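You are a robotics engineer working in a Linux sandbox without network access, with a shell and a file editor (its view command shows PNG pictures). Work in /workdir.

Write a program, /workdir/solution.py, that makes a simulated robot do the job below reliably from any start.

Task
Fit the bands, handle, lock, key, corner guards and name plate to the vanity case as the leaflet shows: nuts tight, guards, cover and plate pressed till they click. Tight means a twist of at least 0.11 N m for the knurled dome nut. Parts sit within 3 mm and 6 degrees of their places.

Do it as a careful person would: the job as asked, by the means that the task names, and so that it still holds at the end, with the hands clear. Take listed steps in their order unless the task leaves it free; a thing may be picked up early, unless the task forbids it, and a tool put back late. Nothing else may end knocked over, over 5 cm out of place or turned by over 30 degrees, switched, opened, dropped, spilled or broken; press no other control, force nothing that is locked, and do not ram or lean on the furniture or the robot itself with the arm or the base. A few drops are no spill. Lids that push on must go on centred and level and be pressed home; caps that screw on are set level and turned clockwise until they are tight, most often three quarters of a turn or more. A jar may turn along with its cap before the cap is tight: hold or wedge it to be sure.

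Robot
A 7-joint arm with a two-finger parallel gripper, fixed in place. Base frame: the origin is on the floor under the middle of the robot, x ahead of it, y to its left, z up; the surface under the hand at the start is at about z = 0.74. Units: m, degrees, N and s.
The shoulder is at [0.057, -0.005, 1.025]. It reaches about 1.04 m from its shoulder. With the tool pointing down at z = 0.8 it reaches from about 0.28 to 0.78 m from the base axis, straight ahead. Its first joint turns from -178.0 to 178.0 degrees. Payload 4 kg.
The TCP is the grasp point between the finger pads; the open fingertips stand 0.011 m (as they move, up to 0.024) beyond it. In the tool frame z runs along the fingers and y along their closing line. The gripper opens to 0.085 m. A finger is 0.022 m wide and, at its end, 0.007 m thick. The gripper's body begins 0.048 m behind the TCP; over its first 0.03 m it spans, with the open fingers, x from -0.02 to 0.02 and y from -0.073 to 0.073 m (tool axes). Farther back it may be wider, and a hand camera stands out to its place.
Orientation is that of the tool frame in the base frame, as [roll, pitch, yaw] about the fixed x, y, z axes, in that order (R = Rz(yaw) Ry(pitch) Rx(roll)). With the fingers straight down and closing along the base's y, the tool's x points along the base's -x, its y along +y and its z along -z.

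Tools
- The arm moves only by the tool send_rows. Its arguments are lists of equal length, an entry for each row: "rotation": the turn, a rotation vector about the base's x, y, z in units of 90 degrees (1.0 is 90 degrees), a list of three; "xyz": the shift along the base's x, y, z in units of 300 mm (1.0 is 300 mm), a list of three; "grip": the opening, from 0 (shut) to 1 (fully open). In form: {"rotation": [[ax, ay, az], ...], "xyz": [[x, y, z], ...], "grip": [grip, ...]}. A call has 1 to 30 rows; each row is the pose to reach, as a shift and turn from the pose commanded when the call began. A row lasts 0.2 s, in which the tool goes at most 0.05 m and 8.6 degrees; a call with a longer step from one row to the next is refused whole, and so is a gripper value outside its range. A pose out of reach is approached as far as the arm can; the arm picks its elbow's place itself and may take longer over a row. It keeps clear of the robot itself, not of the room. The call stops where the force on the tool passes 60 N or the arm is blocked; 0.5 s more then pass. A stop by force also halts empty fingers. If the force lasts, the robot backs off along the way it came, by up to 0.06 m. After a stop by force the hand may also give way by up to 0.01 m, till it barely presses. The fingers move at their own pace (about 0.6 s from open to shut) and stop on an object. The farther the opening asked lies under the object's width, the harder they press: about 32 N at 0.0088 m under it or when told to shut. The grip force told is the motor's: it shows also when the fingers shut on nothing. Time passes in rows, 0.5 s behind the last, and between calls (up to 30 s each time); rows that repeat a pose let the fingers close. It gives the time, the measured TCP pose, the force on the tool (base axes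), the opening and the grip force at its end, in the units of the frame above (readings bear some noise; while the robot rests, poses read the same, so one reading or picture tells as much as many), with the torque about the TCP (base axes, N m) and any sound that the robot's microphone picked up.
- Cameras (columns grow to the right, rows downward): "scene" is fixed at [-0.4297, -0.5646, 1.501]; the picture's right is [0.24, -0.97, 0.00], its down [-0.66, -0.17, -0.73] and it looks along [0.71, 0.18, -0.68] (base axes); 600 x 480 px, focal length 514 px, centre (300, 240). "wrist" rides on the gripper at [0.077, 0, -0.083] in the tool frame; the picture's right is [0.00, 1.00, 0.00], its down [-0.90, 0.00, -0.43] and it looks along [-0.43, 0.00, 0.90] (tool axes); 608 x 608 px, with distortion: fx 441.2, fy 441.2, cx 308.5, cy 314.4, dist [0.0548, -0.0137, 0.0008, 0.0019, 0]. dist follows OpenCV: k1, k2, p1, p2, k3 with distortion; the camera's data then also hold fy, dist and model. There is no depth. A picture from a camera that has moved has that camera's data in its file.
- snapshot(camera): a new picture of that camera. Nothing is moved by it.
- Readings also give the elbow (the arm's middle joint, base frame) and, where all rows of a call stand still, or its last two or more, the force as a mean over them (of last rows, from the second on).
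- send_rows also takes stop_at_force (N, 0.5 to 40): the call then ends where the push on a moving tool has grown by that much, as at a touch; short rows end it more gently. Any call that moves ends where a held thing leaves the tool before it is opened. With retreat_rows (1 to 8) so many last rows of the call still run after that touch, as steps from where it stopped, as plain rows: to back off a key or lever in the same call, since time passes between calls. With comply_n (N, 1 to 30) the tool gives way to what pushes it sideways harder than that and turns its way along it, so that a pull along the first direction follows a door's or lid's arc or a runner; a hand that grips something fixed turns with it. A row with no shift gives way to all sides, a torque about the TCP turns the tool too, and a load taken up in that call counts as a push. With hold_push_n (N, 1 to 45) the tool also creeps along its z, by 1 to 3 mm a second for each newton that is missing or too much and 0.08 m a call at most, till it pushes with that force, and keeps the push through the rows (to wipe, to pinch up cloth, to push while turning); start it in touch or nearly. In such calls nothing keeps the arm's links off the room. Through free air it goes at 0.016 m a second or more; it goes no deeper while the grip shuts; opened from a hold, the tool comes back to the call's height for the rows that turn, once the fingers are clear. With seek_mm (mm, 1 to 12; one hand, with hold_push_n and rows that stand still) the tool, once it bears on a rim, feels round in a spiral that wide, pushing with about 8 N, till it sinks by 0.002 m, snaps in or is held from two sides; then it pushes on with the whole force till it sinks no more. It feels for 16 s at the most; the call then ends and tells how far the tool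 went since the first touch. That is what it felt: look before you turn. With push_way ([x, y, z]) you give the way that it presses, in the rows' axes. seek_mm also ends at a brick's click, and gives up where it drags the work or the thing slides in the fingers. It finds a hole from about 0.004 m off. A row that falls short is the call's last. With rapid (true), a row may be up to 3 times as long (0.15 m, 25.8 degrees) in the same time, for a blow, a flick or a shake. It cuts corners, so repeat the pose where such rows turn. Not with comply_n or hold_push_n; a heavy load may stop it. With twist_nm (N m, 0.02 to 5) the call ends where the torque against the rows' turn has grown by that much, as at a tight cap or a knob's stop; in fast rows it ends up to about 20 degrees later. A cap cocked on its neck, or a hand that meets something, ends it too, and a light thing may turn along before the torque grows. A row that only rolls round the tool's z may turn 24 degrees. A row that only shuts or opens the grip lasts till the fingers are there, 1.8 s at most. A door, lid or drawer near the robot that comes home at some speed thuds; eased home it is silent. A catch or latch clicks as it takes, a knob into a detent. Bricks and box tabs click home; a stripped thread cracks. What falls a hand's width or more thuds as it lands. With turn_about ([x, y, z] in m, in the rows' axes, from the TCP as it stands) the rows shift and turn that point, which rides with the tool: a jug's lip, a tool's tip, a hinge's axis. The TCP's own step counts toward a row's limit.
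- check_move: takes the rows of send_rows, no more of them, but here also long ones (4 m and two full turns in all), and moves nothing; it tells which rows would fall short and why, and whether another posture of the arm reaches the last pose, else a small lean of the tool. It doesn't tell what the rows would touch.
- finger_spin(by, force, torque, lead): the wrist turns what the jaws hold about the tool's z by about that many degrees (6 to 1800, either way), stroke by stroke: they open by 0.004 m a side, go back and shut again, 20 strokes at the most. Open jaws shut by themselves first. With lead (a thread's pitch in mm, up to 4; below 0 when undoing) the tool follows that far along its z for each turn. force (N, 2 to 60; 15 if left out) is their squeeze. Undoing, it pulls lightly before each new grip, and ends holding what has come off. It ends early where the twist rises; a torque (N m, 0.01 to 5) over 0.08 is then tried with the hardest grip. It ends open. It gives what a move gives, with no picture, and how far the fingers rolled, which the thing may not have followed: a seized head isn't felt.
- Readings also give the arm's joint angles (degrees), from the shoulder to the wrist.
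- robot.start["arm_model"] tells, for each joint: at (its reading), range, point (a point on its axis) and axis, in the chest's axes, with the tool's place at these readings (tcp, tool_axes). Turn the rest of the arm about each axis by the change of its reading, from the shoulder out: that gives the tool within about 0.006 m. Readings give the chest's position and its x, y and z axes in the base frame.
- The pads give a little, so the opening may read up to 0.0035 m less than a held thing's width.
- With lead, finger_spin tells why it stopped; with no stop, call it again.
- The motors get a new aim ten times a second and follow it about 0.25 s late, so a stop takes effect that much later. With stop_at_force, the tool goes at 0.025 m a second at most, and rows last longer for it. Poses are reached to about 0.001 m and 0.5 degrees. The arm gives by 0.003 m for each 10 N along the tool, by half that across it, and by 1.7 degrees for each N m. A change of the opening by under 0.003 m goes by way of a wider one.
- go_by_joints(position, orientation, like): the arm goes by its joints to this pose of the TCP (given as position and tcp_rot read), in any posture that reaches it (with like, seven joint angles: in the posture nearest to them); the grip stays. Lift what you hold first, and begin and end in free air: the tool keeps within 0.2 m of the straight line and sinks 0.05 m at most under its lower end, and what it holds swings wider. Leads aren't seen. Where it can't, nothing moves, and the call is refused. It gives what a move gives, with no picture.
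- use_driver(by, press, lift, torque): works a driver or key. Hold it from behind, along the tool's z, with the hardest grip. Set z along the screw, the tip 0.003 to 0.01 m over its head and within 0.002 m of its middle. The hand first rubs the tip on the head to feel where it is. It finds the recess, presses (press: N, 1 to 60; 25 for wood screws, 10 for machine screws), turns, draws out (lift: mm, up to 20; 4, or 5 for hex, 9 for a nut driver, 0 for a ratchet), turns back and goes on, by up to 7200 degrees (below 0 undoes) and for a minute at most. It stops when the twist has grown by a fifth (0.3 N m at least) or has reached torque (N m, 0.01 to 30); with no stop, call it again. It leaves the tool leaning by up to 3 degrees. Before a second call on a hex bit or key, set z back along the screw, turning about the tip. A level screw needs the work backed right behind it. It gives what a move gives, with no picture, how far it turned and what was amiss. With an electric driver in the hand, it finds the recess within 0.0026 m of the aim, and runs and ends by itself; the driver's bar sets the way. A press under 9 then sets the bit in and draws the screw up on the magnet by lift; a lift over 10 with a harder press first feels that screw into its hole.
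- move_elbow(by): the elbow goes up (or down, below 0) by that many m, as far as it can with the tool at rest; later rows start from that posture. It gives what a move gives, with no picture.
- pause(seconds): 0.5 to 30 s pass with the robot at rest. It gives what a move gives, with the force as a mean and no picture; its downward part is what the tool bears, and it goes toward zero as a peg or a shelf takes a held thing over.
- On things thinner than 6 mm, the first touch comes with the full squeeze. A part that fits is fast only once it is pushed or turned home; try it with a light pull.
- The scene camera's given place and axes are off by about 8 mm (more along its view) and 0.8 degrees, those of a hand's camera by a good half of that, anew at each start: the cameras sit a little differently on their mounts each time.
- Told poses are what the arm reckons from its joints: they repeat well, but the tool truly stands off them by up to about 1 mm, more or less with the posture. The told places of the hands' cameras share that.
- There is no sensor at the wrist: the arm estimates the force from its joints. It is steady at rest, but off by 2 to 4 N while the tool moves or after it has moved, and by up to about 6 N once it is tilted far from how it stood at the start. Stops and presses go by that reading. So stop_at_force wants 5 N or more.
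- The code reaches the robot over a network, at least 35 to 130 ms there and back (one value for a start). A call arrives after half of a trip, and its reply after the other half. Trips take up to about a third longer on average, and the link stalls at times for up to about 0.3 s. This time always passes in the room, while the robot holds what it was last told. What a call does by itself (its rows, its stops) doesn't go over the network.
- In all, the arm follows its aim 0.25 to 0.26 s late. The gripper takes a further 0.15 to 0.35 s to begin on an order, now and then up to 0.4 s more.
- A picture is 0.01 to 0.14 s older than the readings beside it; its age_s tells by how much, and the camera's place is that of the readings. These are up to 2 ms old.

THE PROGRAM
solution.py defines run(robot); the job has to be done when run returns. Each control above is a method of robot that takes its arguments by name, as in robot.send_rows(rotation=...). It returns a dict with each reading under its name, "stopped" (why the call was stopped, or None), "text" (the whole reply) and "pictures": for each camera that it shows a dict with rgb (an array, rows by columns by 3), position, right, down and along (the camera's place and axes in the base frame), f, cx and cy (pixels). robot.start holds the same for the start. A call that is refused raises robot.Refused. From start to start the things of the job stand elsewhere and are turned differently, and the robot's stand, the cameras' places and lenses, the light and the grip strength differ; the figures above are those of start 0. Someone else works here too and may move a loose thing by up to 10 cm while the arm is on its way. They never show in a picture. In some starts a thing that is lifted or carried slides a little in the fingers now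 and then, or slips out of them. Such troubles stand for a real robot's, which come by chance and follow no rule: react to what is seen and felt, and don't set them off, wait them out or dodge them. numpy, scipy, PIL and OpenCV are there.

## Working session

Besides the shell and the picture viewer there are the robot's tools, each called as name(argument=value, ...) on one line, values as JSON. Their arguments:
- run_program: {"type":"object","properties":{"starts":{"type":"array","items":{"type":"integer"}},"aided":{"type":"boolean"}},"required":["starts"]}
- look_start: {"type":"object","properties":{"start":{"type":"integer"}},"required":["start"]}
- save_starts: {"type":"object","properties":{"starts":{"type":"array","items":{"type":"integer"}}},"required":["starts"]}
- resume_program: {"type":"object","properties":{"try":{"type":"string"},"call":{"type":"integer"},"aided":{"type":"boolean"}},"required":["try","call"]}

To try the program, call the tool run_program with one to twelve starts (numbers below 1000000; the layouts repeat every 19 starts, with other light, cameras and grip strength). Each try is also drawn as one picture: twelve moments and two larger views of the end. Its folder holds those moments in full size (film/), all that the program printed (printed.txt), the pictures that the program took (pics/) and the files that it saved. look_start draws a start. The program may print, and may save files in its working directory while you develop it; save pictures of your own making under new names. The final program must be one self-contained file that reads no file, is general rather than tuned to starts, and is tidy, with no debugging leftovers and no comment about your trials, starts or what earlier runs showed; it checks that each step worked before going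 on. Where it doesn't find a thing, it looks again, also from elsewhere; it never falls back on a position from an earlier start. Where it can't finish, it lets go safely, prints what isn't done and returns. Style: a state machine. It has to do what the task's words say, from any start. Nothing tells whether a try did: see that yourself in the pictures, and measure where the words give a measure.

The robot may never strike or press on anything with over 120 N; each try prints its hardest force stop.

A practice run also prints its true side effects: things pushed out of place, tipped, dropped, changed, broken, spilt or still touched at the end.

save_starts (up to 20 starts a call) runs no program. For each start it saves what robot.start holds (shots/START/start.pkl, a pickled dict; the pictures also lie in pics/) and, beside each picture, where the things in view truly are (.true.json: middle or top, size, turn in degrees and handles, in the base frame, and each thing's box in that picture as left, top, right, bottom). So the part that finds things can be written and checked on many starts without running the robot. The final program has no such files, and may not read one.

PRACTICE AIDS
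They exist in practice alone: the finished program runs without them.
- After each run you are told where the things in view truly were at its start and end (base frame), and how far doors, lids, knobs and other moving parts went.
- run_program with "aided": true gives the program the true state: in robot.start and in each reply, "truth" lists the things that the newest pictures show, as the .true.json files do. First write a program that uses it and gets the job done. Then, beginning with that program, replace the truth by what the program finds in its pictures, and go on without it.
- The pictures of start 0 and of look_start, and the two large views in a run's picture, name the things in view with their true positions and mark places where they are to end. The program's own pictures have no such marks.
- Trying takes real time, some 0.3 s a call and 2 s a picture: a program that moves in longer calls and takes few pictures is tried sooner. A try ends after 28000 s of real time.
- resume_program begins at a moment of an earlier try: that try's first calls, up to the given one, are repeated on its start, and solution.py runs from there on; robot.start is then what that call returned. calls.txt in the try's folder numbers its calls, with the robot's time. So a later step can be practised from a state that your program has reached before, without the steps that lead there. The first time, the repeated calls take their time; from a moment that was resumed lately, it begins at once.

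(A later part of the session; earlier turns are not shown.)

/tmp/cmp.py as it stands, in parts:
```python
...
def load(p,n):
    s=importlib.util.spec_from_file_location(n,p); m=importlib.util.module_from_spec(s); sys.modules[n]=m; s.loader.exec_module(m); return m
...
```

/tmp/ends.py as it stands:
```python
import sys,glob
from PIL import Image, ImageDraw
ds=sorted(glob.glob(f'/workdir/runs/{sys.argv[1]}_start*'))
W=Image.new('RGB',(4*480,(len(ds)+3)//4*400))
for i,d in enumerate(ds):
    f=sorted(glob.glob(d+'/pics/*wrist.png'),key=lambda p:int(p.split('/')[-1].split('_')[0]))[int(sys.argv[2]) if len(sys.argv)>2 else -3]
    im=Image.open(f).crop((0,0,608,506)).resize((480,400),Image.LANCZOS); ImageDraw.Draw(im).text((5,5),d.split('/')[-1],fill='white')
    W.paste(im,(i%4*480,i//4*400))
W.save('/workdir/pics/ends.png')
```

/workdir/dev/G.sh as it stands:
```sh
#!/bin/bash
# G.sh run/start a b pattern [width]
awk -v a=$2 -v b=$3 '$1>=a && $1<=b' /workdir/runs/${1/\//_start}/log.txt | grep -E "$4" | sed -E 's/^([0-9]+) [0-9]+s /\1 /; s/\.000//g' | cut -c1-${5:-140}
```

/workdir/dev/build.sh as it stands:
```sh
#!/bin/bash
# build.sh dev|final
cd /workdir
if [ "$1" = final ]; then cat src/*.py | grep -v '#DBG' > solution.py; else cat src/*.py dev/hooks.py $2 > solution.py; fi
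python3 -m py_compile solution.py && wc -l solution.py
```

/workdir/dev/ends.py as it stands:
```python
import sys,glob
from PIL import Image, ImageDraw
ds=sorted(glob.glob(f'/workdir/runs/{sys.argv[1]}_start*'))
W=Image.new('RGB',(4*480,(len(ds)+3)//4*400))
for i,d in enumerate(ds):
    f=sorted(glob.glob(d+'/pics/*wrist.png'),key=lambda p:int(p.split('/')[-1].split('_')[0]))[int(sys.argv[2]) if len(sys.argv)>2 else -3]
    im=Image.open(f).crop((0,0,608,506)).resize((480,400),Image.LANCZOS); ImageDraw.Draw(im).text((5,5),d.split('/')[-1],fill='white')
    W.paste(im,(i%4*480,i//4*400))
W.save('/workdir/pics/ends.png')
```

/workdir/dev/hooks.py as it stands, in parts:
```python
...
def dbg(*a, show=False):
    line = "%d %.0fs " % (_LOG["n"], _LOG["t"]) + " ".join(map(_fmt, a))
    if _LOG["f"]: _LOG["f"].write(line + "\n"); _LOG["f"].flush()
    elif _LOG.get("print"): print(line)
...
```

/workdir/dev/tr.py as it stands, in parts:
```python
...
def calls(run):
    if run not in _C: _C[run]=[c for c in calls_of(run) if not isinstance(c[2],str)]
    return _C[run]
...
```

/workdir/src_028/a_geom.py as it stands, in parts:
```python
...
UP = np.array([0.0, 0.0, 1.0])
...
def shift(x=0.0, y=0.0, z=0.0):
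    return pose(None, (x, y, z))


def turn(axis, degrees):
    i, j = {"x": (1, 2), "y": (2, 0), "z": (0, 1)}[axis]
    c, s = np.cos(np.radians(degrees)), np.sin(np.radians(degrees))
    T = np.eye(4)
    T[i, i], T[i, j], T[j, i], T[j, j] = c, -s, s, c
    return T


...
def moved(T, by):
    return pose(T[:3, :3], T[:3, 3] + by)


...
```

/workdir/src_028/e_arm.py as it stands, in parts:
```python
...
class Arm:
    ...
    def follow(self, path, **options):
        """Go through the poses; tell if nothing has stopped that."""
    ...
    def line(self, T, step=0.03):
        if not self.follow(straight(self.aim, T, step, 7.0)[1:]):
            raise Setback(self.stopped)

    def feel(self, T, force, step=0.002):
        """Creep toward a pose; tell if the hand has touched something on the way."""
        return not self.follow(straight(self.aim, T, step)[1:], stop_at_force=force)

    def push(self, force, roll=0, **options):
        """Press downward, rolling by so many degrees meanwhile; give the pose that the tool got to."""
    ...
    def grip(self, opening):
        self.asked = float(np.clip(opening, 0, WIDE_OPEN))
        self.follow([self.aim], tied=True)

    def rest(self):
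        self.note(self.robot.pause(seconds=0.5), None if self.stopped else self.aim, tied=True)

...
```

View /workdir/pics/ends.png

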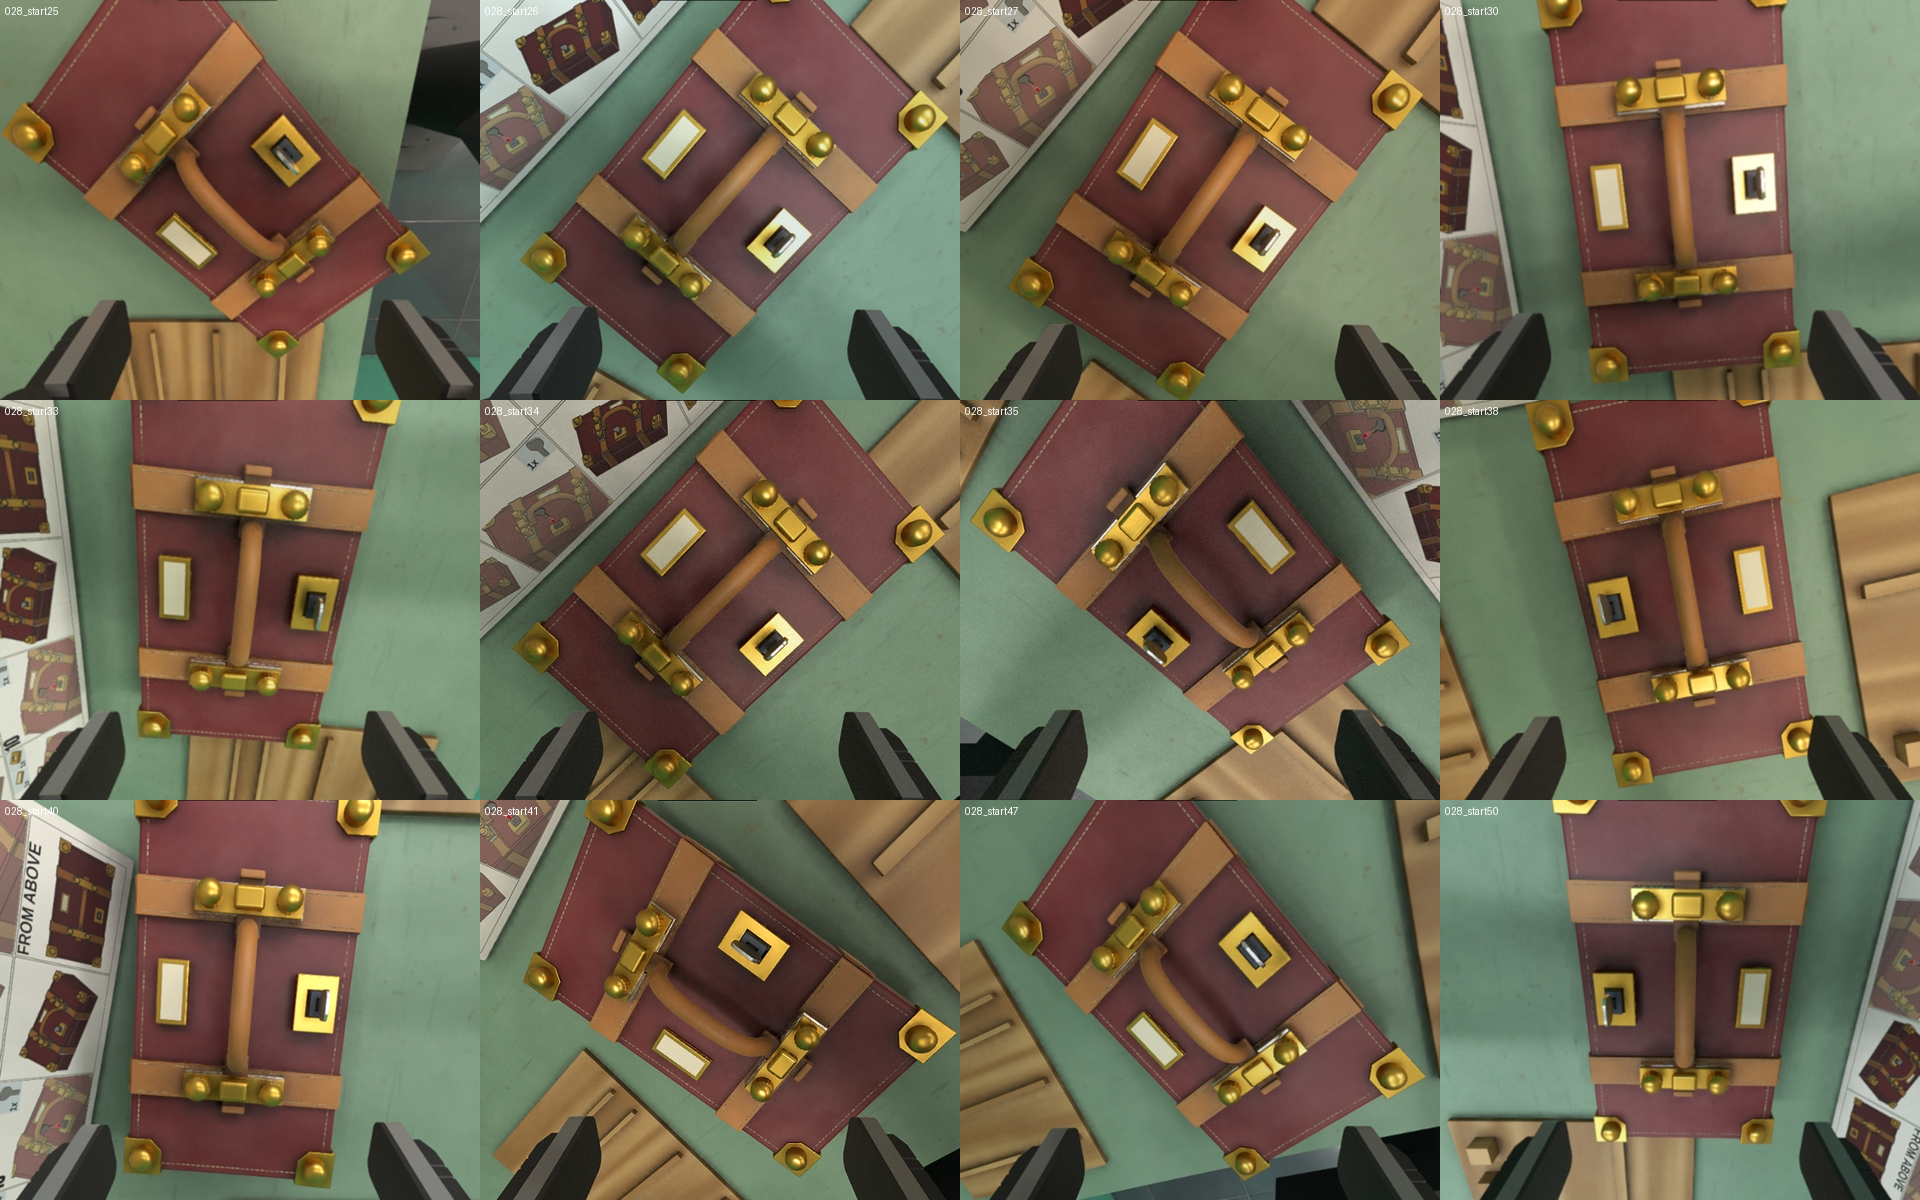

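```bash
cd /workdir && grep -n "heard=" runs/028_start30/log.txt | cut -c1-60,120-260; grep -l "heard=pop" runs/*/log.txt; n=$(grep "heard=pop" runs/028_start30/log.txt | awk '{print $1}'); dev/G.sh 028/30 $((n-14)) $((n+8)) . 170
```

```text
84:56 127s    . send_rows 13 {'stop_at_force': 6} w18.6 F [-row 13: the force on the tool changed by as much as was ask heard=snap
127:82 166s    . send_rows 13 {'stop_at_force': 6} w18.6 F [ow 13: the force on the tool changed by as much as was ask heard=snap
166:104 200s    . send_rows 13 {'stop_at_force': 6} w18.6 F n row 13: the force on the tool changed by as much as was ask heard=snap
209:130 243s    . send_rows 13 {'stop_at_force': 6} w18.6 F row 13: the force on the tool changed by as much as was ask heard=snap
1305:914 1948s    . send_rows 5 {'stop_at_force': 6} w50.2 Frow 5: the force on the tool changed by as much as was aske heard=snap
1308:915 1950s    . send_rows 1  w55.1 F [-0.5 -0.8  0.2] Mz
1362:949 2001s    . send_rows 9 {'stop_at_force': 6} w29.3 Fn row 7: the force on the tool changed by as much as was aske heard=snap
runs/020_start9/log.txt
runs/021_start14/log.txt
runs/022_start1/log.txt
runs/022_start5/log.txt
runs/025_start20/log.txt
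runs/025_start23/log.txt
runs/025_start24/log.txt
runs/028_start30/log.txt
901 refine Fit(0.76 2214 [160.3 -553.6 757.1 y-132.4 t0.2]) Fit(0.76 2214 [160.3 -553.5 757.0 y-132.4 t0.0])
901 before grasp Fit(0.76 2214 [160.3 -553.5 757.0 y-132.4 t0.0]) (0.880 832.171)
902    . send_rows 1  w61.9 F [ 1.3 -1.2  0.3] Mz 0.180 z796.6 q -68,49,20,80,-19,53,52 
903    . send_rows 5 {'stop_at_force': 8} w61.9 F [ 1.5 -0.2  1.5] Mz -0.050 z778.5 q -69,51,19,80,-20,51,52 
903 at grasp [-0.53 -0.11 0.30 | 0.2 -0.0 -0.2]
904    . send_rows 1  w50.2 F [ 2.  -0.7  1.8] Mz 0 z778.7 q -69,51,19,80,-20,51,52 
904 SQUEEZE name plate 50 5.450 0 10 50.200
905    . send_rows 7 {'stop_at_force': 8} w50.2 F [ 0.4 -0.3 -0.8] Mz 0.120 z808.6 q -68,48,20,79,-18,55,51 
905 == ALIGN name plate
906    . send_rows 4  w50.2 F [1.6 0.5 1.3] Mz 0 z909.8 q -68,41,22,73,-15,68,48 
907    . go_by_joints 0  w50.2 F [-0.9 -0.1  1.5] Mz -0.020 z969.3 q -48,43,1,55,-1,80,5 
908    . send_rows 3  w50.2 F [0.8 0.1 1.9] Mz 0.160 z893.8 q -48,46,1,64,-1,69,5 
909 held Fit(0.77 1053 [454.3 -450.7 872.2 y-134.4 t0.6]) [0.23 -0.06 -0.05 | 0.1 -0.5 0.0] alt 0.994 0.967 0.897
909 case Fit(0.83 977 [416.1 -413.1 824.9 y-134.7 t0.0]) [0.37 0.19 0.48 | 0.0 -0.0 -0.1]
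910    . send_rows 1  w50.2 F [ 0.4 -0.5 -0.5] Mz 0.010 z895.2 q -47,46,2,64,-1,68,5 
911    . send_rows 8 {'stop_at_force': 8} w50.2 F [1.2 0.9 1.4] Mz 0.160 z855.5 q -48,48,2,68,-1,63,5 
912 held Fit(0.76 1054 [454.5 -450.8 833.9 y-134.9 t0.3]) [-0.01 -0.00 -0.04 | 0.1 -0.3 0.0] alt 0.968 0.935 0.867
912 case Fit(0.84 585 [416.2 -413.1 824.4 y-134.7 t0.0]) [-0.10 0.03 -0.52 | 0.0 0.0 -0.0]
912 == INSERT name plate
913    . send_rows 1  w50.2 F [ 1.6 -1.3  0.6] Mz 0.070 z851.8 q -47,48,2,69,-1,61,5 
914    . send_rows 5 {'stop_at_force': 6} w50.2 F [ 1.2 -2.7  2.9] Mz 0.010 z845.9 q -47,48,2,68,-1,61,5 in row 5: the force on the tool changed by as much as was aske he
914 lowered name plate [-0.29 -0.17 -0.06 | -0.3 0.1 0.2] 1 stopped in row 5: th
914 == PRESS name plate
915    . send_rows 1  w55.1 F [-0.5 -0.8  0.2] Mz 0.080 z846.8 q -47,48,2,69,-1,61,5  heard=pop
916    . send_rows 3  w55.1 F [1.8 0.1 0.3] Mz -0.050 z881.4 q -47,46,2,67,-1,65,5 
916 == VERIFY name plate
917 case Fit(0.80 474 [416.3 -413.2 824.4 y-134.7 t0.0]) [-0.00 0.09 0.04 | 0.0 0.0 0.0]
917 fitted name plate Fit(0.83 837 [454.5 -450.6 825.0 y-134.5 t0.3]) [-0.24 -0.41 0.56 | -0.3 0.1 0.2]
917 == CHOOSE lock cover
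917 mem (293 2755) 05:10:10 249.511
917 == INSPECT lock cover
918    . send_rows 3  w55.1 F [ 2.5 -0.2  0.2] Mz 0.050 z969.8 q -47,42,2,57,-1,78,5 
919    . go_by_joints 0  w55.1 F [1.2 1.  0.9] Mz -0.030 z909.2 q -90,47,1,61,-8,60,-39 
920    . send_rows 3  w55.1 F [ 1.1 -1.1  2. ] Mz -0.050 z846.1 q -90,50,1,66,-9,51,-38 
921    . send_rows 1  w85.1 F [ 1.8 -1.4  1.4] Mz -0.060 z845.6 q -90,50,1,66,-9,51,-38 
923    . send_rows 14  w85.1 F [ 1.7 -0.2 -0.3] Mz -0.190 z843.1 q -76,53,0,65,28,55,17 
```

```bash
cd /workdir; for f in $(grep -l "heard=pop" runs/*/log.txt); do echo "-- $f"; grep -B4 -A1 "heard=pop" $f | sed -E 's/ q [-0-9,]+//; s/in row.*was aske?d?/STOP/' | cut -c1-150; done; cat runs/*/log.txt | grep -oh 'heard=.*' | sort | uniq -c; ./py -c "
import pickle
c=pickle.load(open('runs/028_start30/calls.pkl','rb'))
for x in c[913:916]:
    print(type(x), [ (r.get('text') if isinstance(r,dict) else None) for r in (x if not isinstance(x,dict) else [x])])
" | cut -c1-900
```

```text
-- runs/020_start9/log.txt
872 1798s    . send_rows 1  w49.9 F [0.  2.2 2.2] Mz 0.070 z853.1 
873 1800s    . send_rows 6 {'stop_at_force': 6} w49.9 F [-0.1  0.3  1.3] Mz 0.190 z846.6 STOP heard=snap
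873 1800s lowered name plate [-0.05 0.22 -0.10 | 0.5 -0.2 0.2] 1 stopped in row 6: th
873 1800s == PRESS name plate
874 1802s    . send_rows 1  w55.0 F [0.4 0.6 1. ] Mz 0.130 z846.6  heard=pop
875 1803s    . send_rows 3  w55.0 F [1.4 0.1 0.1] Mz -0.150 z881.7 
-- runs/021_start14/log.txt
805 1719s == PRESS name plate
806 1721s    . send_rows 4 {'hold_push_n': 10, 'push_way': [0, 0, -1]} w50.0 F [-1.3  3.3  9.7] Mz -0.010 z846.5  heard=snap
807 1722s    . send_rows 1  w50.0 F [-0.4  2.6  6.8] Mz -0.040 z846.5 
807 1722s PUSHED 10 -1.002 1
808 1724s    . send_rows 1  w55.3 F [-0.4  1.   1.3] Mz -0.310 z846.6  heard=pop
809 1725s    . send_rows 3  w55.3 F [ 0.  -0.3 -0.1] Mz -0.190 z877.7 
-- runs/022_start1/log.txt
121 229s    . send_rows 1  w18.9 F [-0.5 -0.4  1.2] Mz -0.120 z877.1 
122 232s    . send_rows 13 {'stop_at_force': 6} w18.9 F [ 0.  -0.3  0.8] Mz -0.010 z853.6 STOP heard=snap
122 232s lowered corner guard [0.18 0.81 -2.08 | -0.2 0.0 -0.2] 1 stopped in row 13: t
122 232s == PRESS corner guard
123 234s    . send_rows 1  w24.0 F [1.3 0.8 1.8] Mz -0.240 z854.1  heard=pop
124 235s    . send_rows 3  w24.0 F [0.7 1.1 1.3] Mz -0.220 z888.7 
--
211 398s    . send_rows 1  w18.9 F [0.5 0.3 0.8] Mz -0.190 z874.4 
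212 401s    . send_rows 13 {'stop_at_force': 6} w18.9 F [-1.7  0.1  2.6] Mz -0.270 z852.7 STOP heard=snap
212 401s lowered corner guard [-0.25 -0.25 -0.92 | 0.1 -0.2 -0.3] 1 stopped in row 13: t
212 401s == PRESS corner guard
213 402s    . send_rows 1  w23.7 F [-0.4 -0.1  0.5] Mz -0.210 z853.5  heard=pop
214 403s    . send_rows 3  w23.7 F [0.8 0.4 1.3] Mz -0.190 z878.8 
-- runs/022_start5/log.txt
123 239s held Fit(0.79 303 [312.7 -170.6 824.9 y39.3 t1.8]) [0.78 -0.07 -0.13 | 0.4 -1.8 -1.6] alt 0.891 0.962 0.901
123 239s seated [0.32 1.37 0.72 | 1.7 -0.7 1.4]
123 239s == PRESS corner guard
124 241s    . send_rows 4 {'hold_push_n': 10, 'push_way': [0, 0, -1]} w18.9 F [-1.8  0.   8.5] Mz 0.090 z855.2  heard=snap
125 242s    . send_rows 1  w18.9 F [-0.3 -1.6  2.9] Mz 0.080 z855.3  heard=pop
125 242s PUSHED 10 0.320 1
-- runs/025_start20/log.txt
153 323s == PRESS corner guard
154 325s    . send_rows 4 {'hold_push_n': 10, 'push_way': [0, 0, -1]} w19.2 F [-2.8  1.7  9.9] Mz -0.050 z852.9  heard=snap
155 326s    . send_rows 1  w19.2 F [-1.5  1.2  5.9] Mz -0.070 z852.9 
155 326s PUSHED 10 0.247 1
156 327s    . send_rows 1  w23.7 F [ 0.2 -0.3 -0.1] Mz -0.030 z852.7  heard=pop
157 328s    . send_rows 3  w23.7 F [-0.4 -0.3 -2.5] Mz -0.270 z883.6 
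-- runs/025_start23/log.txt
81 175s    . send_rows 1  w18.8 F [ 1.1  0.1 -0.5] Mz -0.040 z873.9 
82 178s    . send_rows 13 {'stop_at_force': 6} w18.8 F [ 1.2  2.4 -0.4] Mz 0.070 z852.6 STOP heard=snap
82 178s lowered corner guard [0.43 -0.06 -0.48 | 0.3 0.2 0.3] 1 stopped in row 13: t
82 178s == PRESS corner guard
83 180s    . send_rows 1  w23.7 F [-0.1 -0.2  1.9] Mz -0.160 z853.7  heard=pop
84 181s    . send_rows 3  w23.7 F [-0.1  0.  -0.9] Mz -0.140 z887.6 
-- runs/025_start24/log.txt
158 317s held Fit(0.80 304 [312.2 -170.4 826.5 y39.2 t3.8]) [0.84 0.39 -0.15 | -0.0 -3.8 -1.6] alt 0.812 0.968 0.914
158 317s seated [-0.29 0.63 1.60 | 3.5 -1.0 1.3]
158 317s == PRESS corner guard
159 319s    . send_rows 4 {'hold_push_n': 10, 'push_way': [0, 0, -1]} w18.8 F [-2.3  1.4  9.3] Mz 0.060 z853.8  heard=snap
160 320s    . send_rows 1  w18.8 F [-0.9  3.   3.5] Mz 0.010 z853.9  heard=pop
160 320s PUSHED 10 0.927 1
-- runs/028_start30/log.txt
913 1947s    . send_rows 1  w50.2 F [ 1.6 -1.3  0.6] Mz 0.070 z851.8 
914 1948s    . send_rows 5 {'stop_at_force': 6} w50.2 F [ 1.2 -2.7  2.9] Mz 0.010 z845.9 STOP heard=snap
914 1948s lowered name plate [-0.29 -0.17 -0.06 | -0.3 0.1 0.2] 1 stopped in row 5: th
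914 1948s == PRESS name plate
915 1950s    . send_rows 1  w55.1 F [-0.5 -0.8  0.2] Mz 0.080 z846.8  heard=pop
916 1951s    . send_rows 3  w55.1 F [1.8 0.1 0.3] Mz -0.050 z881.4 
      9 heard=pop
    285 heard=snap
     95 heard=thud
      1 heard=thud stops so far=1, the hardest at 60 N
      4 heard=thud, thud
<class 'tuple'> [None, None, "time: 1946.6\nposition: [0.4538, -0.4504, 0.8518]\ntcp_rot: [179.6, -0.9, -44.4]\nwrist_force: [1.6, -1.3, 0.6]\nwrist_torque: [0.11, 0.28, 0.07]\ngripper_width: 0.0502\ngrip_force: 36.3\njoint angles: [-47.8, 48.2, 2.1, 69.0, -1.4, 61.9, 5.5]\nelbow: [0.267, -0.2359, 1.305]\njoints allow a turn about the tool's z of: [210.0, -200.0]\nchest position: [0.0, 0.0001, 1.0248]\nchest axes: [[1.0, 0.0, 0.0], [0.0, 1.0, 0.0], [0.0, 0.0, 1.0]]"]
<class 'tuple'> [None, None, "time: 1948.3\nposition: [0.4544, -0.4505, 0.8459]\ntcp_rot: [179.9, -0.5, -44.4]\nwrist_force: [1.2, -2.7, 2.9]\nwrist_torque: [0.67, 0.18, 0.01]\ngripper_width: 0.0502\ngrip_force: 36.9\njoint angles: [-47.9, 48.9, 2.0, 68.7, -1.6, 61.9, 5.6]\nelbow: [0.2692, -0.2392, 1.3011]\njoints allow a turn about the tool's z of: [210.0, -200.0]\nchest position: [0.0, 0.0001, 1.0248]\nchest axes: [[1.0, 0.0, 0.0], [0.0, 1.0, 0.0], [0.0, 0.0, 1.0]]\nheard: snap\nstopped in row 5: the force on the tool changed by as much as was asked; the commanded pose now lies on the row's line, as far along as the tool got"]
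<class 'tuple'> [None, None, "time: 1949.8\nposition: [0.4542, -0.4505, 0.8468]\ntcp_rot: [179.5, -0.8, -44.4]\nwrist_force: [-0.5, -0.8, 0.2]\nmean force: [-0.25, -1.11, 0.81]\nwrist_torque: [0.0, 0.02, 0.08]\ngripper_width: 0.0551\ngrip_force: 0.1\njoint angles: [-47.6, 48.6, 2.2, 69.2, -1.4, 61.3, 5.3]\nelbow: [0.2689, -0.237, 1.3029]\njoints allow a turn about the tool's z of: [210.0, -200.0]\nchest position: [0.0, 0.0001, 1.0248]\nchest axes: [[1.0, 0.0, 0.0], [0.0, 1.0, 0.0], [0.0, 0.0, 1.0]]\nheard: pop"]
```

```bash
cd /workdir && cat dev/resume.py dev/hooks.py; ls dev/x_*; dev/G.sh 025/23 76 86 . 150
```

```text
"resume.py run call extra.py : solution.py that restores the job state and runs experiment(job) of extra.py"
import pickle,sys,base64,zlib,os
run,n,extra=sys.argv[1],int(sys.argv[2]),sys.argv[3]
S=[x for x in pickle.load(open(f'/workdir/runs/{run}/states.pkl','rb')) if x[0]<=n][-1]; print('state',S[:2])
open('/tmp/extra.py','w').write('_STATE=%r\n'%base64.b64encode(zlib.compress(S[2])).decode()+'''
def _restore(robot):
    import io, base64, zlib
    class U(pickle.Unpickler):
        def persistent_load(s, k): return None if k == "-" else eval(k)
    d = U(io.BytesIO(zlib.decompress(base64.b64decode(_STATE)))).load(); memo = {}
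    def build(x):
        if id(x) in memo: return memo[id(x)]
        if isinstance(x, dict) and "__c" in x:
            o = memo[id(x)] = Job(robot) if x["__c"] == "Job" else Arm(robot) if x["__c"] == "Arm" else Table(np.eye(4)) if x["__c"] == "Table" else object.__new__(globals()[x["__c"]])
            o.__dict__.update({k: build(v) for k, v in x.items() if k != "__c"}); return o
        if isinstance(x, (list, tuple)): o = memo[id(x)] = type(x)(map(build, x)); return o
        return x
    job = build(d); job.views = []; a = job.arm; a.robot = robot; a.note(robot.start); return job
def run(robot):
    _LOG["f"] = open("log.txt", "w"); spy = _Spy(robot)
    try: experiment(_restore(spy))
    except Exception: dbg(traceback.format_exc()); print(traceback.format_exc()[-400:])
    pickle.dump(spy.calls, open("calls.pkl", "wb")); pickle.dump(_LOG.get("ims", []), open("shots.pkl", "wb")); pickle.dump(_LOG.get("states", []), open("states.pkl", "wb"))
'''+open(extra).read())
os.system('/workdir/dev/build.sh dev /tmp/extra.py')


import pickle, time as _time, traceback
np.set_printoptions(precision=3, suppress=True, linewidth=200)
_LOG = {"f": None, "n": 0, "t": 0.0, "shots": 0, "dir": "."}
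def _fmt(x):
    if isinstance(x, Fit): return "Fit(%.2f %d %s)" % (x.score, x.length, _fmt(x.pose))
    if isinstance(x, Part): return "\n   <%s %.2f %s>" % (x.kind.name, x.score, _fmt(x.pose))
    if isinstance(x, np.ndarray) and x.shape == (4, 4):
        if gap(x, np.eye(4))[1] < 20: return "[%.2f %.2f %.2f | %.1f %.1f %.1f]" % (*x[:3, 3] * 1000, *np.degrees(rotvec(x)))
        return "[%.1f %.1f %.1f y%.1f t%.1f]" % (*x[:3, 3] * 1000, heading(x[:3, 0]), lean(x[:3, 2]))
    if isinstance(x, float): return "%.3f" % x
    if isinstance(x, (tuple, list)): return "(" + " ".join(map(_fmt, x)) + ")"
    return str(x)
def dbg(*a, show=False):
    line = "%d %.0fs " % (_LOG["n"], _LOG["t"]) + " ".join(map(_fmt, a))
    if _LOG["f"]: _LOG["f"].write(line + "\n"); _LOG["f"].flush()
    elif _LOG.get("print"): print(line)
def shot(view, items, tag):
    if not _LOG["f"]: return
    outs = [view.outline(s, T)[1] for s, T in items]
    px = view.project(apply(items[0][1], items[0][0].corners)).clip(0, 608); c = (px.min(0) + px.max(0)) / 2; r = np.ptp(px, axis=0).max() / 2 + 25
    k = 250 / r; M = np.array([[k, 0, 250 - c[0] * k], [0, k, 250 - c[1] * k]]); im = cv2.warpAffine(view.rgb, M, (500, 500), flags=cv2.INTER_CUBIC)
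    for p, col in zip(outs, [(0, 255, 255), (255, 0, 255), (0, 0, 255)] * 9):
        for q in p @ M[:, :2].T + M[:, 2]: cv2.circle(im, (int(q[0] * 16), int(q[1] * 16)), 12, col, -1, cv2.LINE_AA, 4)
    cv2.putText(im, "%d %s" % (_LOG["n"], tag), (3, 16), 0, 0.55, (255, 255, 255), 1, cv2.LINE_AA)
    _LOG.setdefault("ims", []).append((_LOG["n"], tag, cv2.imencode(".jpg", im)[1]))
def _mem():
    except Exception: return [0, 9999]
class _Spy:
    def __init__(s, robot): s.r = robot; s.start = robot.start; s.Refused = robot.Refused; s.calls = [("start", {}, s.slim(robot.start))]
    def slim(s, r):
        r = dict(r); r["pictures"] = {c: {k: v for k, v in p.items() if k != "rgb"} for c, p in (r.get("pictures") or {}).items()}; return r
    def __getattr__(s, name):
        def call(**kw):
            if _mem()[1] < 250: dbg("LOW MEMORY", _mem()); raise MemoryError
            try: r = getattr(s.r, name)(**kw)
            except s.Refused as e: s.calls.append((name, kw, str(e))); dbg("   REFUSED", name, e); raise
            s.calls.append((name, kw, s.slim(r))); _LOG["n"] += 1; _LOG["t"] = r.get("time", _LOG["t"])
            if "position" in r:
                dbg("   .", name, len(kw.get("grip", [])), {k: v for k, v in kw.items() if k not in ("rotation", "xyz", "grip", "position", "orientation", "like")} or "",
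                    "w%.1f" % (r["gripper_width"] * 1000), "F", np.array(r["wrist_force"]).round(1), "Mz", r["wrist_torque"][2], "z%.1f" % (r["position"][2] * 1000), "q", ",".join("%d" % x for x in r["joint angles"]), (r["stopped"] or "")[8:70],
                    *["%s=%s" % (k, v) for k, v in r.items() if k not in s.start and not k.startswith(("joints allow", "stopped", "mean force")) and k not in ("stopped", "text", "truth")])
            return r
        return call
def keep(job, name):
    import io
    names = {id(v): k for k, v in globals().items() if isinstance(v, (Shape, Kind))}
    names.update({id(v.shape): k + ".shape" for k, v in globals().items() if isinstance(v, Kind)})
    memo = {}
    def plain(x):
        if id(x) in memo: return memo[id(x)]
        if id(x) in names or isinstance(x, (View, _Spy)): return x
        if isinstance(x, (list, tuple)): o = memo[id(x)] = type(x)(map(plain, x)); return o
        if isinstance(x, (Job, Arm, Table, Thing, Grasp, Pinch, Fit)):
            o = memo[id(x)] = {"__c": type(x).__name__}; o.update({k: plain(v) for k, v in vars(x).items()}); return o
        return x
    class P(pickle.Pickler):
        def persistent_id(s, x): return "-" if isinstance(x, (View, _Spy, Enum, Exception)) else names.get(id(x))
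    if name == "CHOOSE": dbg("mem", _mem(), _time.strftime("%H:%M:%S"), _time.process_time())
    if _LOG["f"]: b = io.BytesIO(); P(b).dump(plain(job)); _LOG.setdefault("states", []).append((_LOG["n"], name, b.getvalue()))
def run(robot):
    _LOG["f"] = open("log.txt", "w"); spy = _Spy(robot); t = _time.process_time()
    try: Job(spy).run()
    except Exception: dbg(traceback.format_exc()); print(traceback.format_exc()[-400:])
    dbg("cpu", _time.process_time() - t, "mem", _mem())
    pickle.dump(spy.calls, open("calls.pkl", "wb")); pickle.dump(_LOG.get("ims", []), open("shots.pkl", "wb")); pickle.dump(_LOG.get("states", []), open("states.pkl", "wb"))
dev/x_chaos.py
dev/x_lock.py
dev/x_noguards.py
dev/x_screw.py
76    . send_rows 2  w18.8 F [-0.8  0.3 -0.2] Mz 0 z915.0 q -77,49,-21,57,16,75,20 
77 held Fit(0.83 434 [266.5 -577.3 885.9 y141.9 t4.7]) [-0.37 -0.34 0.58 | -2.3 4.1 -0.5] alt 0.761 1.006 0.938
77 case Fit(0.95 816 [428.2 -513.1 824.7 y-128.9 t0.0]) [0.25 -0.36 0.19 | -0.1 -0.0 -0.1]
78    . send_rows 1  w18.8 F [-0.9  0.3  0.4] Mz -0.220 z916.2 q -76,53,-20,49,15,84,21 
79    . send_rows 8 {'stop_at_force': 8} w18.8 F [0.5 0.8 1.3] Mz -0.060 z877.1 q -76,54,-19,53,16,78,21 
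80 held Fit(0.78 441 [265.0 -576.7 847.5 y141.4 t0.4]) [-0.25 0.28 0.50 | 0.3 -0.4 -0.1] alt 0.884 0.958 0.895
80 case Fit(0.89 799 [428.1 -512.8 824.6 y-128.8 t0.0]) [-0.24 -0.28 -0.09 | 0.0 0.0 0.0]
80 == INSERT corner guard
81    . send_rows 1  w18.8 F [ 1.1  0.1 -0.5] Mz -0.040 z873.9 q -76,54,-19,53,16,78,21 
82    . send_rows 13 {'stop_at_force': 6} w18.8 F [ 1.2  2.4 -0.4] Mz 0.070 z852.6 q -76,55,-19,56,16,74,20 in row 13: the force on the tool changed b
82 lowered corner guard [0.43 -0.06 -0.48 | 0.3 0.2 0.3] 1 stopped in row 13: t
82 == PRESS corner guard
83    . send_rows 1  w23.7 F [-0.1 -0.2  1.9] Mz -0.160 z853.7 q -76,56,-19,55,16,75,20  heard=pop
84    . send_rows 3  w23.7 F [-0.1  0.  -0.9] Mz -0.140 z887.6 q -75,54,-19,51,15,80,21 
84 == VERIFY corner guard
85 case Fit(0.92 682 [428.0 -513.0 824.4 y-128.9 t0.0]) [0.31 0.09 -0.17 | 0.0 -0.0 -0.1]
85 fitted corner guard Fit(0.90 369 [267.6 -575.9 823.4 y141.9 t0.3]) [0.26 -0.39 0.00 | 0.1 0.2 0.8]
85 == CHOOSE corner guard
85 mem (255 1420) 02:04:31 109.373
85 == INSPECT corner guard
86    . send_rows 7  w23.7 F [-1.1  0.8  1.4] Mz -0.170 z859.1 q -90,47,-9,72,6,76,-4 
```

```bash
cd /workdir && cat > /tmp/x_pop.py <<'EOF'
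def experiment(job):
    arm = job.arm
    T0 = arm.pose
    def pull(tag, n=6, step=0.001):
        dbg("PULL", tag)
        A = arm.aim
        for k in range(1, n + 1):
            arm.follow([moved(A, k * step * UP)] * 2, tied=True)
            if "pop" in str(arm.reading.get("heard", "")): break
    def down(tag):
        dbg("DOWN", tag); arm.clicks = 0
        arm.line(moved(T0, 0.008 * UP))
        arm.feel(moved(T0, -0.005 * UP), 6)
        if not arm.clicks: arm.push(10)
        arm.rest()
    arm.grip(9)
    pull("after pop")
    down("a")
    pull("after snap", 10)
    down("b")
    for axis in "xyz":
        A = arm.aim
        dbg("TILT", axis)
        for a in (1, 2, 3, 4):
            arm.follow([A @ turn(axis, a)] * 2, tied=True); dbg("M", arm.reading["wrist_torque"])
            if "pop" in str(arm.reading.get("heard", "")): break
        arm.follow([A], tied=True)
        arm.feel(moved(T0, -0.005 * UP), 6)
    arm.grip(24)
    arm.line(moved(T0, 0.04 * UP))
EOF
./py dev/resume.py 025_start23 83 /tmp/x_pop.py; sed -n 82,85p runs/025_start23/calls.txt | cut -c1-100
```

```text
2751 solution.py
state (82, 'PRESS')
82 178.3 s send_rows
83 179.6 s send_rows
84 180.8 s send_rows
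85 180.9 s snapshot
```

resume_program(try="025_start23", call=83)

```text
start 23: the program ran to its end; ended at 224 s after 41 calls; force stops 0; side effects: none; picture: runs/029_start23/film.png
truly, at the start (base frame, m): red vanity case middle [0.428, -0.512, 0.794], turned -129.0 degrees; tan leather band middle [0.626, -0.059, 0.76], turned -136.0 degrees; tan leather band middle [0.583, -0.101, 0.76], turned -136.0 degrees; tan leather handle middle [0.674, -0.267, 0.774], turned -34.0 degrees; brass handle bridge middle [0.32, -0.186, 0.746], turned 169.0 degrees; brass handle bridge middle [0.434, -0.283, 0.746], turned 72.0 degrees; steel lock barrel middle [0.056, -0.838, 0.75], turned -78.0 degrees; small case key middle [0.025, -0.662, 0.767], turned -132.0 degrees; steel handle saddle middle [0.682, -0.195, 0.762], turned -136.0 degrees; steel handle saddle middle [0.721, -0.156, 0.762], turned -136.0 degrees; brass corner guard middle [0.266, -0.715, 0.749], turned 163.0 degrees; brass corner guard middle [0.215, -0.356, 0.749], turned -109.0 degrees; knurled dome nut middle [0.127, -0.69, 0.757], turned 130.0 degrees; knurled dome nut middle [0.191, -0.457, 0.748], turned -27.0 degrees; knurled dome nut middle [0.152, -0.756, 0.757], turned 104.0 degrees; knurled dome nut middle [0.257, -0.415, 0.748], turned 140.0 degrees
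truly, at the end (base frame, m): red vanity case middle [0.428, -0.512, 0.794], turned -129.0 degrees; tan leather band middle [0.626, -0.059, 0.76], turned -136.0 degrees; tan leather band middle [0.583, -0.101, 0.76], turned -136.0 degrees; tan leather handle middle [0.674, -0.267, 0.774], turned -34.0 degrees; brass handle bridge middle [0.32, -0.186, 0.746], turned 169.0 degrees; brass handle bridge middle [0.434, -0.283, 0.746], turned 72.0 degrees; steel lock barrel middle [0.056, -0.838, 0.75], turned -78.0 degrees; steel handle saddle middle [0.682, -0.195, 0.762], turned -136.0 degrees; steel handle saddle middle [0.721, -0.156, 0.762], turned -136.0 degrees; brass corner guard middle [0.266, -0.715, 0.749], turned 163.0 degrees; brass corner guard middle [0.458, -0.36, 0.823], turned 51.0 degrees; knurled dome nut middle [0.127, -0.69, 0.757], turned 130.0 degrees; knurled dome nut middle [0.191, -0.457, 0.748], turned -27.0 degrees; knurled dome nut middle [0.152, -0.756, 0.757], turned 104.0 degrees; knurled dome nut middle [0.257, -0.415, 0.748], turned 140.0 degrees; name plate middle [0.151, -0.621, 0.761], turned -132.0 degrees
```

```bash
cd /workdir; d=$(ls -d runs/029*); sed -E 's/ q [-0-9,]+//; s/in row.*was aske?d?/STOP/; s/   \. send_rows//' $d/log.txt | cut -c1-120
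```

```text
1 181s  1  w18.8 F [0.1 0.4 0.7] Mz -0.080 z853.7 
1 181s PULL after pop
2 182s  2  w18.8 F [-0.4  0.2  0.2] Mz -0.100 z853.8 
3 183s  2  w18.8 F [-0.3 -0.1 -0.6] Mz -0.110 z854.6 
4 184s  2  w18.8 F [-0.7 -0.6 -0.9] Mz -0.160 z855.8 
5 185s  2  w18.8 F [-0.1 -0.1 -1.2] Mz -0.140 z856.6 
6 186s  2  w18.8 F [ 0.2  0.4 -1.3] Mz -0.150 z857.5 
7 187s  2  w18.8 F [ 0.5  0.6 -0.8] Mz -0.170 z858.7 
7 187s DOWN a
8 188s  1  w18.8 F [ 0.9  1.7 -0.7] Mz -0.200 z860.9 
9 190s  7 {'stop_at_force': 6} w18.8 F [1.7 3.9 1.6] Mz 0.020 z852.6 STOP heard=snap
10 191s    . pause 0 {'seconds': 0.5} w18.8 F [2.9 2.9 0.2] Mz 0.000 z852.6 
10 191s PULL after snap
11 192s  2  w18.8 F [ 3.1  2.7 -1.2] Mz 0.010 z852.6 
12 193s  2  w18.8 F [ 3.4  2.4 -2.7] Mz 0.030 z852.6 
13 194s  2  w18.8 F [ 3.8  1.8 -4.2] Mz 0.050 z852.6 
14 195s  2  w18.8 F [ 3.7  1.3 -5.9] Mz 0.020 z852.6 
15 196s  2  w18.8 F [ 3.8  0.9 -7.3] Mz 0.040 z852.6 
16 197s  2  w18.8 F [ 0.4  0.3 -0.5] Mz -0.100 z858.1  heard=pop
16 197s DOWN b
17 198s  1  w18.8 F [-0.7  1.1  0.4] Mz -0.070 z860.3 
18 200s  7 {'stop_at_force': 6} w18.8 F [0.5 0.7 0.9] Mz -0.010 z852.4 STOP
19 202s  4 {'hold_push_n': 10, 'push_way': [0, 0, -1]} w18.8 F [-0.9  3.5  9.5] Mz 0.020 z852.3 
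20 202s  1  w18.8 F [-0.3  2.9  6.5] Mz -0.010 z852.4 
21 203s    . pause 0 {'seconds': 0.5} w18.8 F [-0.3  3.1  6.4] Mz -0.010 z852.4 
21 203s TILT x
22 204s  2  w18.8 F [0.7 0.9 5.1] Mz 0.000 z852.5 
22 204s M (-0.240 0.050 0.000)
23 205s  2  w18.8 F [-0.4 -0.7  4.1] Mz -0.020 z852.6 
23 205s M (-0.080 -0.090 -0.020)
24 206s  2  w18.8 F [-1.6  0.3  4.7] Mz -0.060 z852.8 
24 206s M (-0.070 -0.090 -0.060)
25 207s  2  w18.8 F [-2.1 -0.9  4.9] Mz -0.140 z852.9 
25 207s M (-0.100 -0.140 -0.140)
26 208s  1  w18.8 F [0.2 0.8 4.9] Mz -0.020 z852.4 
27 210s  3 {'stop_at_force': 6} w18.8 F [-0.3 -0.2  1.2] Mz 0.010 z852.4 STOP
27 210s TILT y
28 211s  2  w18.8 F [-0.8 -0.7  0.5] Mz 0.020 z852.5 
28 211s M (0.040 0.010 0.020)
29 212s  2  w18.8 F [-1.7  2.  -0.2] Mz -0.020 z852.3 
29 212s M (-0.010 0.190 -0.020)
30 213s  2  w18.8 F [-1.9  2.6  1.3] Mz -0.060 z852.2 
30 213s M (0.030 0.120 -0.060)
31 214s  2  w18.8 F [-2.1  3.3 -0.3] Mz -0.120 z852.3 
31 214s M (0.060 0.080 -0.120)
32 214s  1  w18.8 F [-1.1  3.2  2.4] Mz -0.080 z853.5 
33 216s  3 {'stop_at_force': 6} w18.8 F [-1.2  1.3  7.3] Mz -0.070 z853.1 
33 216s TILT z
34 217s  2  w18.8 F [-1.5  2.5  6.8] Mz 0.030 z852.7 
34 217s M (-0.240 0.120 0.030)
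35 218s  2  w18.8 F [-2.2  2.8  6.8] Mz 0.040 z852.6 
35 218s M (-0.250 -0.040 0.040)
36 219s  2  w18.8 F [-2.5  2.2  8.1] Mz 0.000 z852.4 
36 219s M (-0.130 -0.140 0.000)
37 220s  2  w18.8 F [-1.8  4.4  8.5] Mz -0.020 z852.4 
37 220s M (-0.170 0.050 -0.020)
38 220s  1  w18.8 F [-1.   1.3  7.5] Mz -0.150 z852.4 
39 222s  3 {'stop_at_force': 6} w18.8 F [-0.9  0.5  2. ] Mz -0.090 z852.6 STOP
40 223s  1  w23.7 F [0.2 0.8 2.8] Mz -0.180 z852.2 
41 224s  2  w23.7 F [ 0.6 -0.4  0.2] Mz -0.130 z892.3 
```

```bash
cd /workdir; cat > /tmp/x_pop.py <<'EOF'
def experiment(job):
    arm = job.arm
    T0 = arm.pose
    heard = lambda s: s in str(arm.reading.get("heard", ""))
    def pull(tag, n=12, step=0.001):
        dbg("PULL", tag)
        A = arm.pose
        for k in range(3, n + 1):
            arm.follow([moved(A, k * step * UP)] * 2, tied=True)
            if heard("pop"): break
    arm.line(arm.aim @ shift(z=-0.035), step=0.012)
    above = arm.aim
    arm.grip(5)
    arm.feel(T0, 6, 0.004)
    for force in (8, 10, 12, 15, 25, 35):
        if not arm.clicks: arm.push(force)
    arm.line(above, step=0.012)
    arm.grip(26); arm.feel(T0, 8, 0.004); arm.grip(9)
    for k in range(4):
        pull(k)
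        arm.clicks = 0
        arm.follow([moved(T0, 0.0005 * UP)] * 2)
        for force in (6, 8, 10, 12, 14, 16, 20, 25):
            if not arm.clicks: arm.push(force)
    arm.grip(24)
    arm.line(moved(T0, 0.04 * UP))
EOF
./py dev/resume.py 025_start23 83 /tmp/x_pop.py; ./py -c "
import pickle,glob,collections
C=collections.Counter()
for f in glob.glob('runs/028*/calls.pkl')+glob.glob('runs/024*/calls.pkl'):
    for n,kw,r in pickle.load(open(f,'rb')):
        if isinstance(r,dict):
            if n=='snapshot': C[tuple(r.keys())]+=1
            if 'heard' in r: C[n,repr(r['heard'])]+=1
print(C)"
```

```text
2747 solution.py
state (82, 'PRESS')
Counter({('stopped', 'text', 'taken', 'pictures'): 2136, ('stopped', 'text', 'taken', 'truth', 'pictures'): 803, ('send_rows', "'snap'"): 76, ('send_rows', "'thud'"): 26, ('go_by_joints', "'thud'"): 4, ('send_rows', "'thud, thud'"): 2, ('send_rows', "'pop'"): 1})
```

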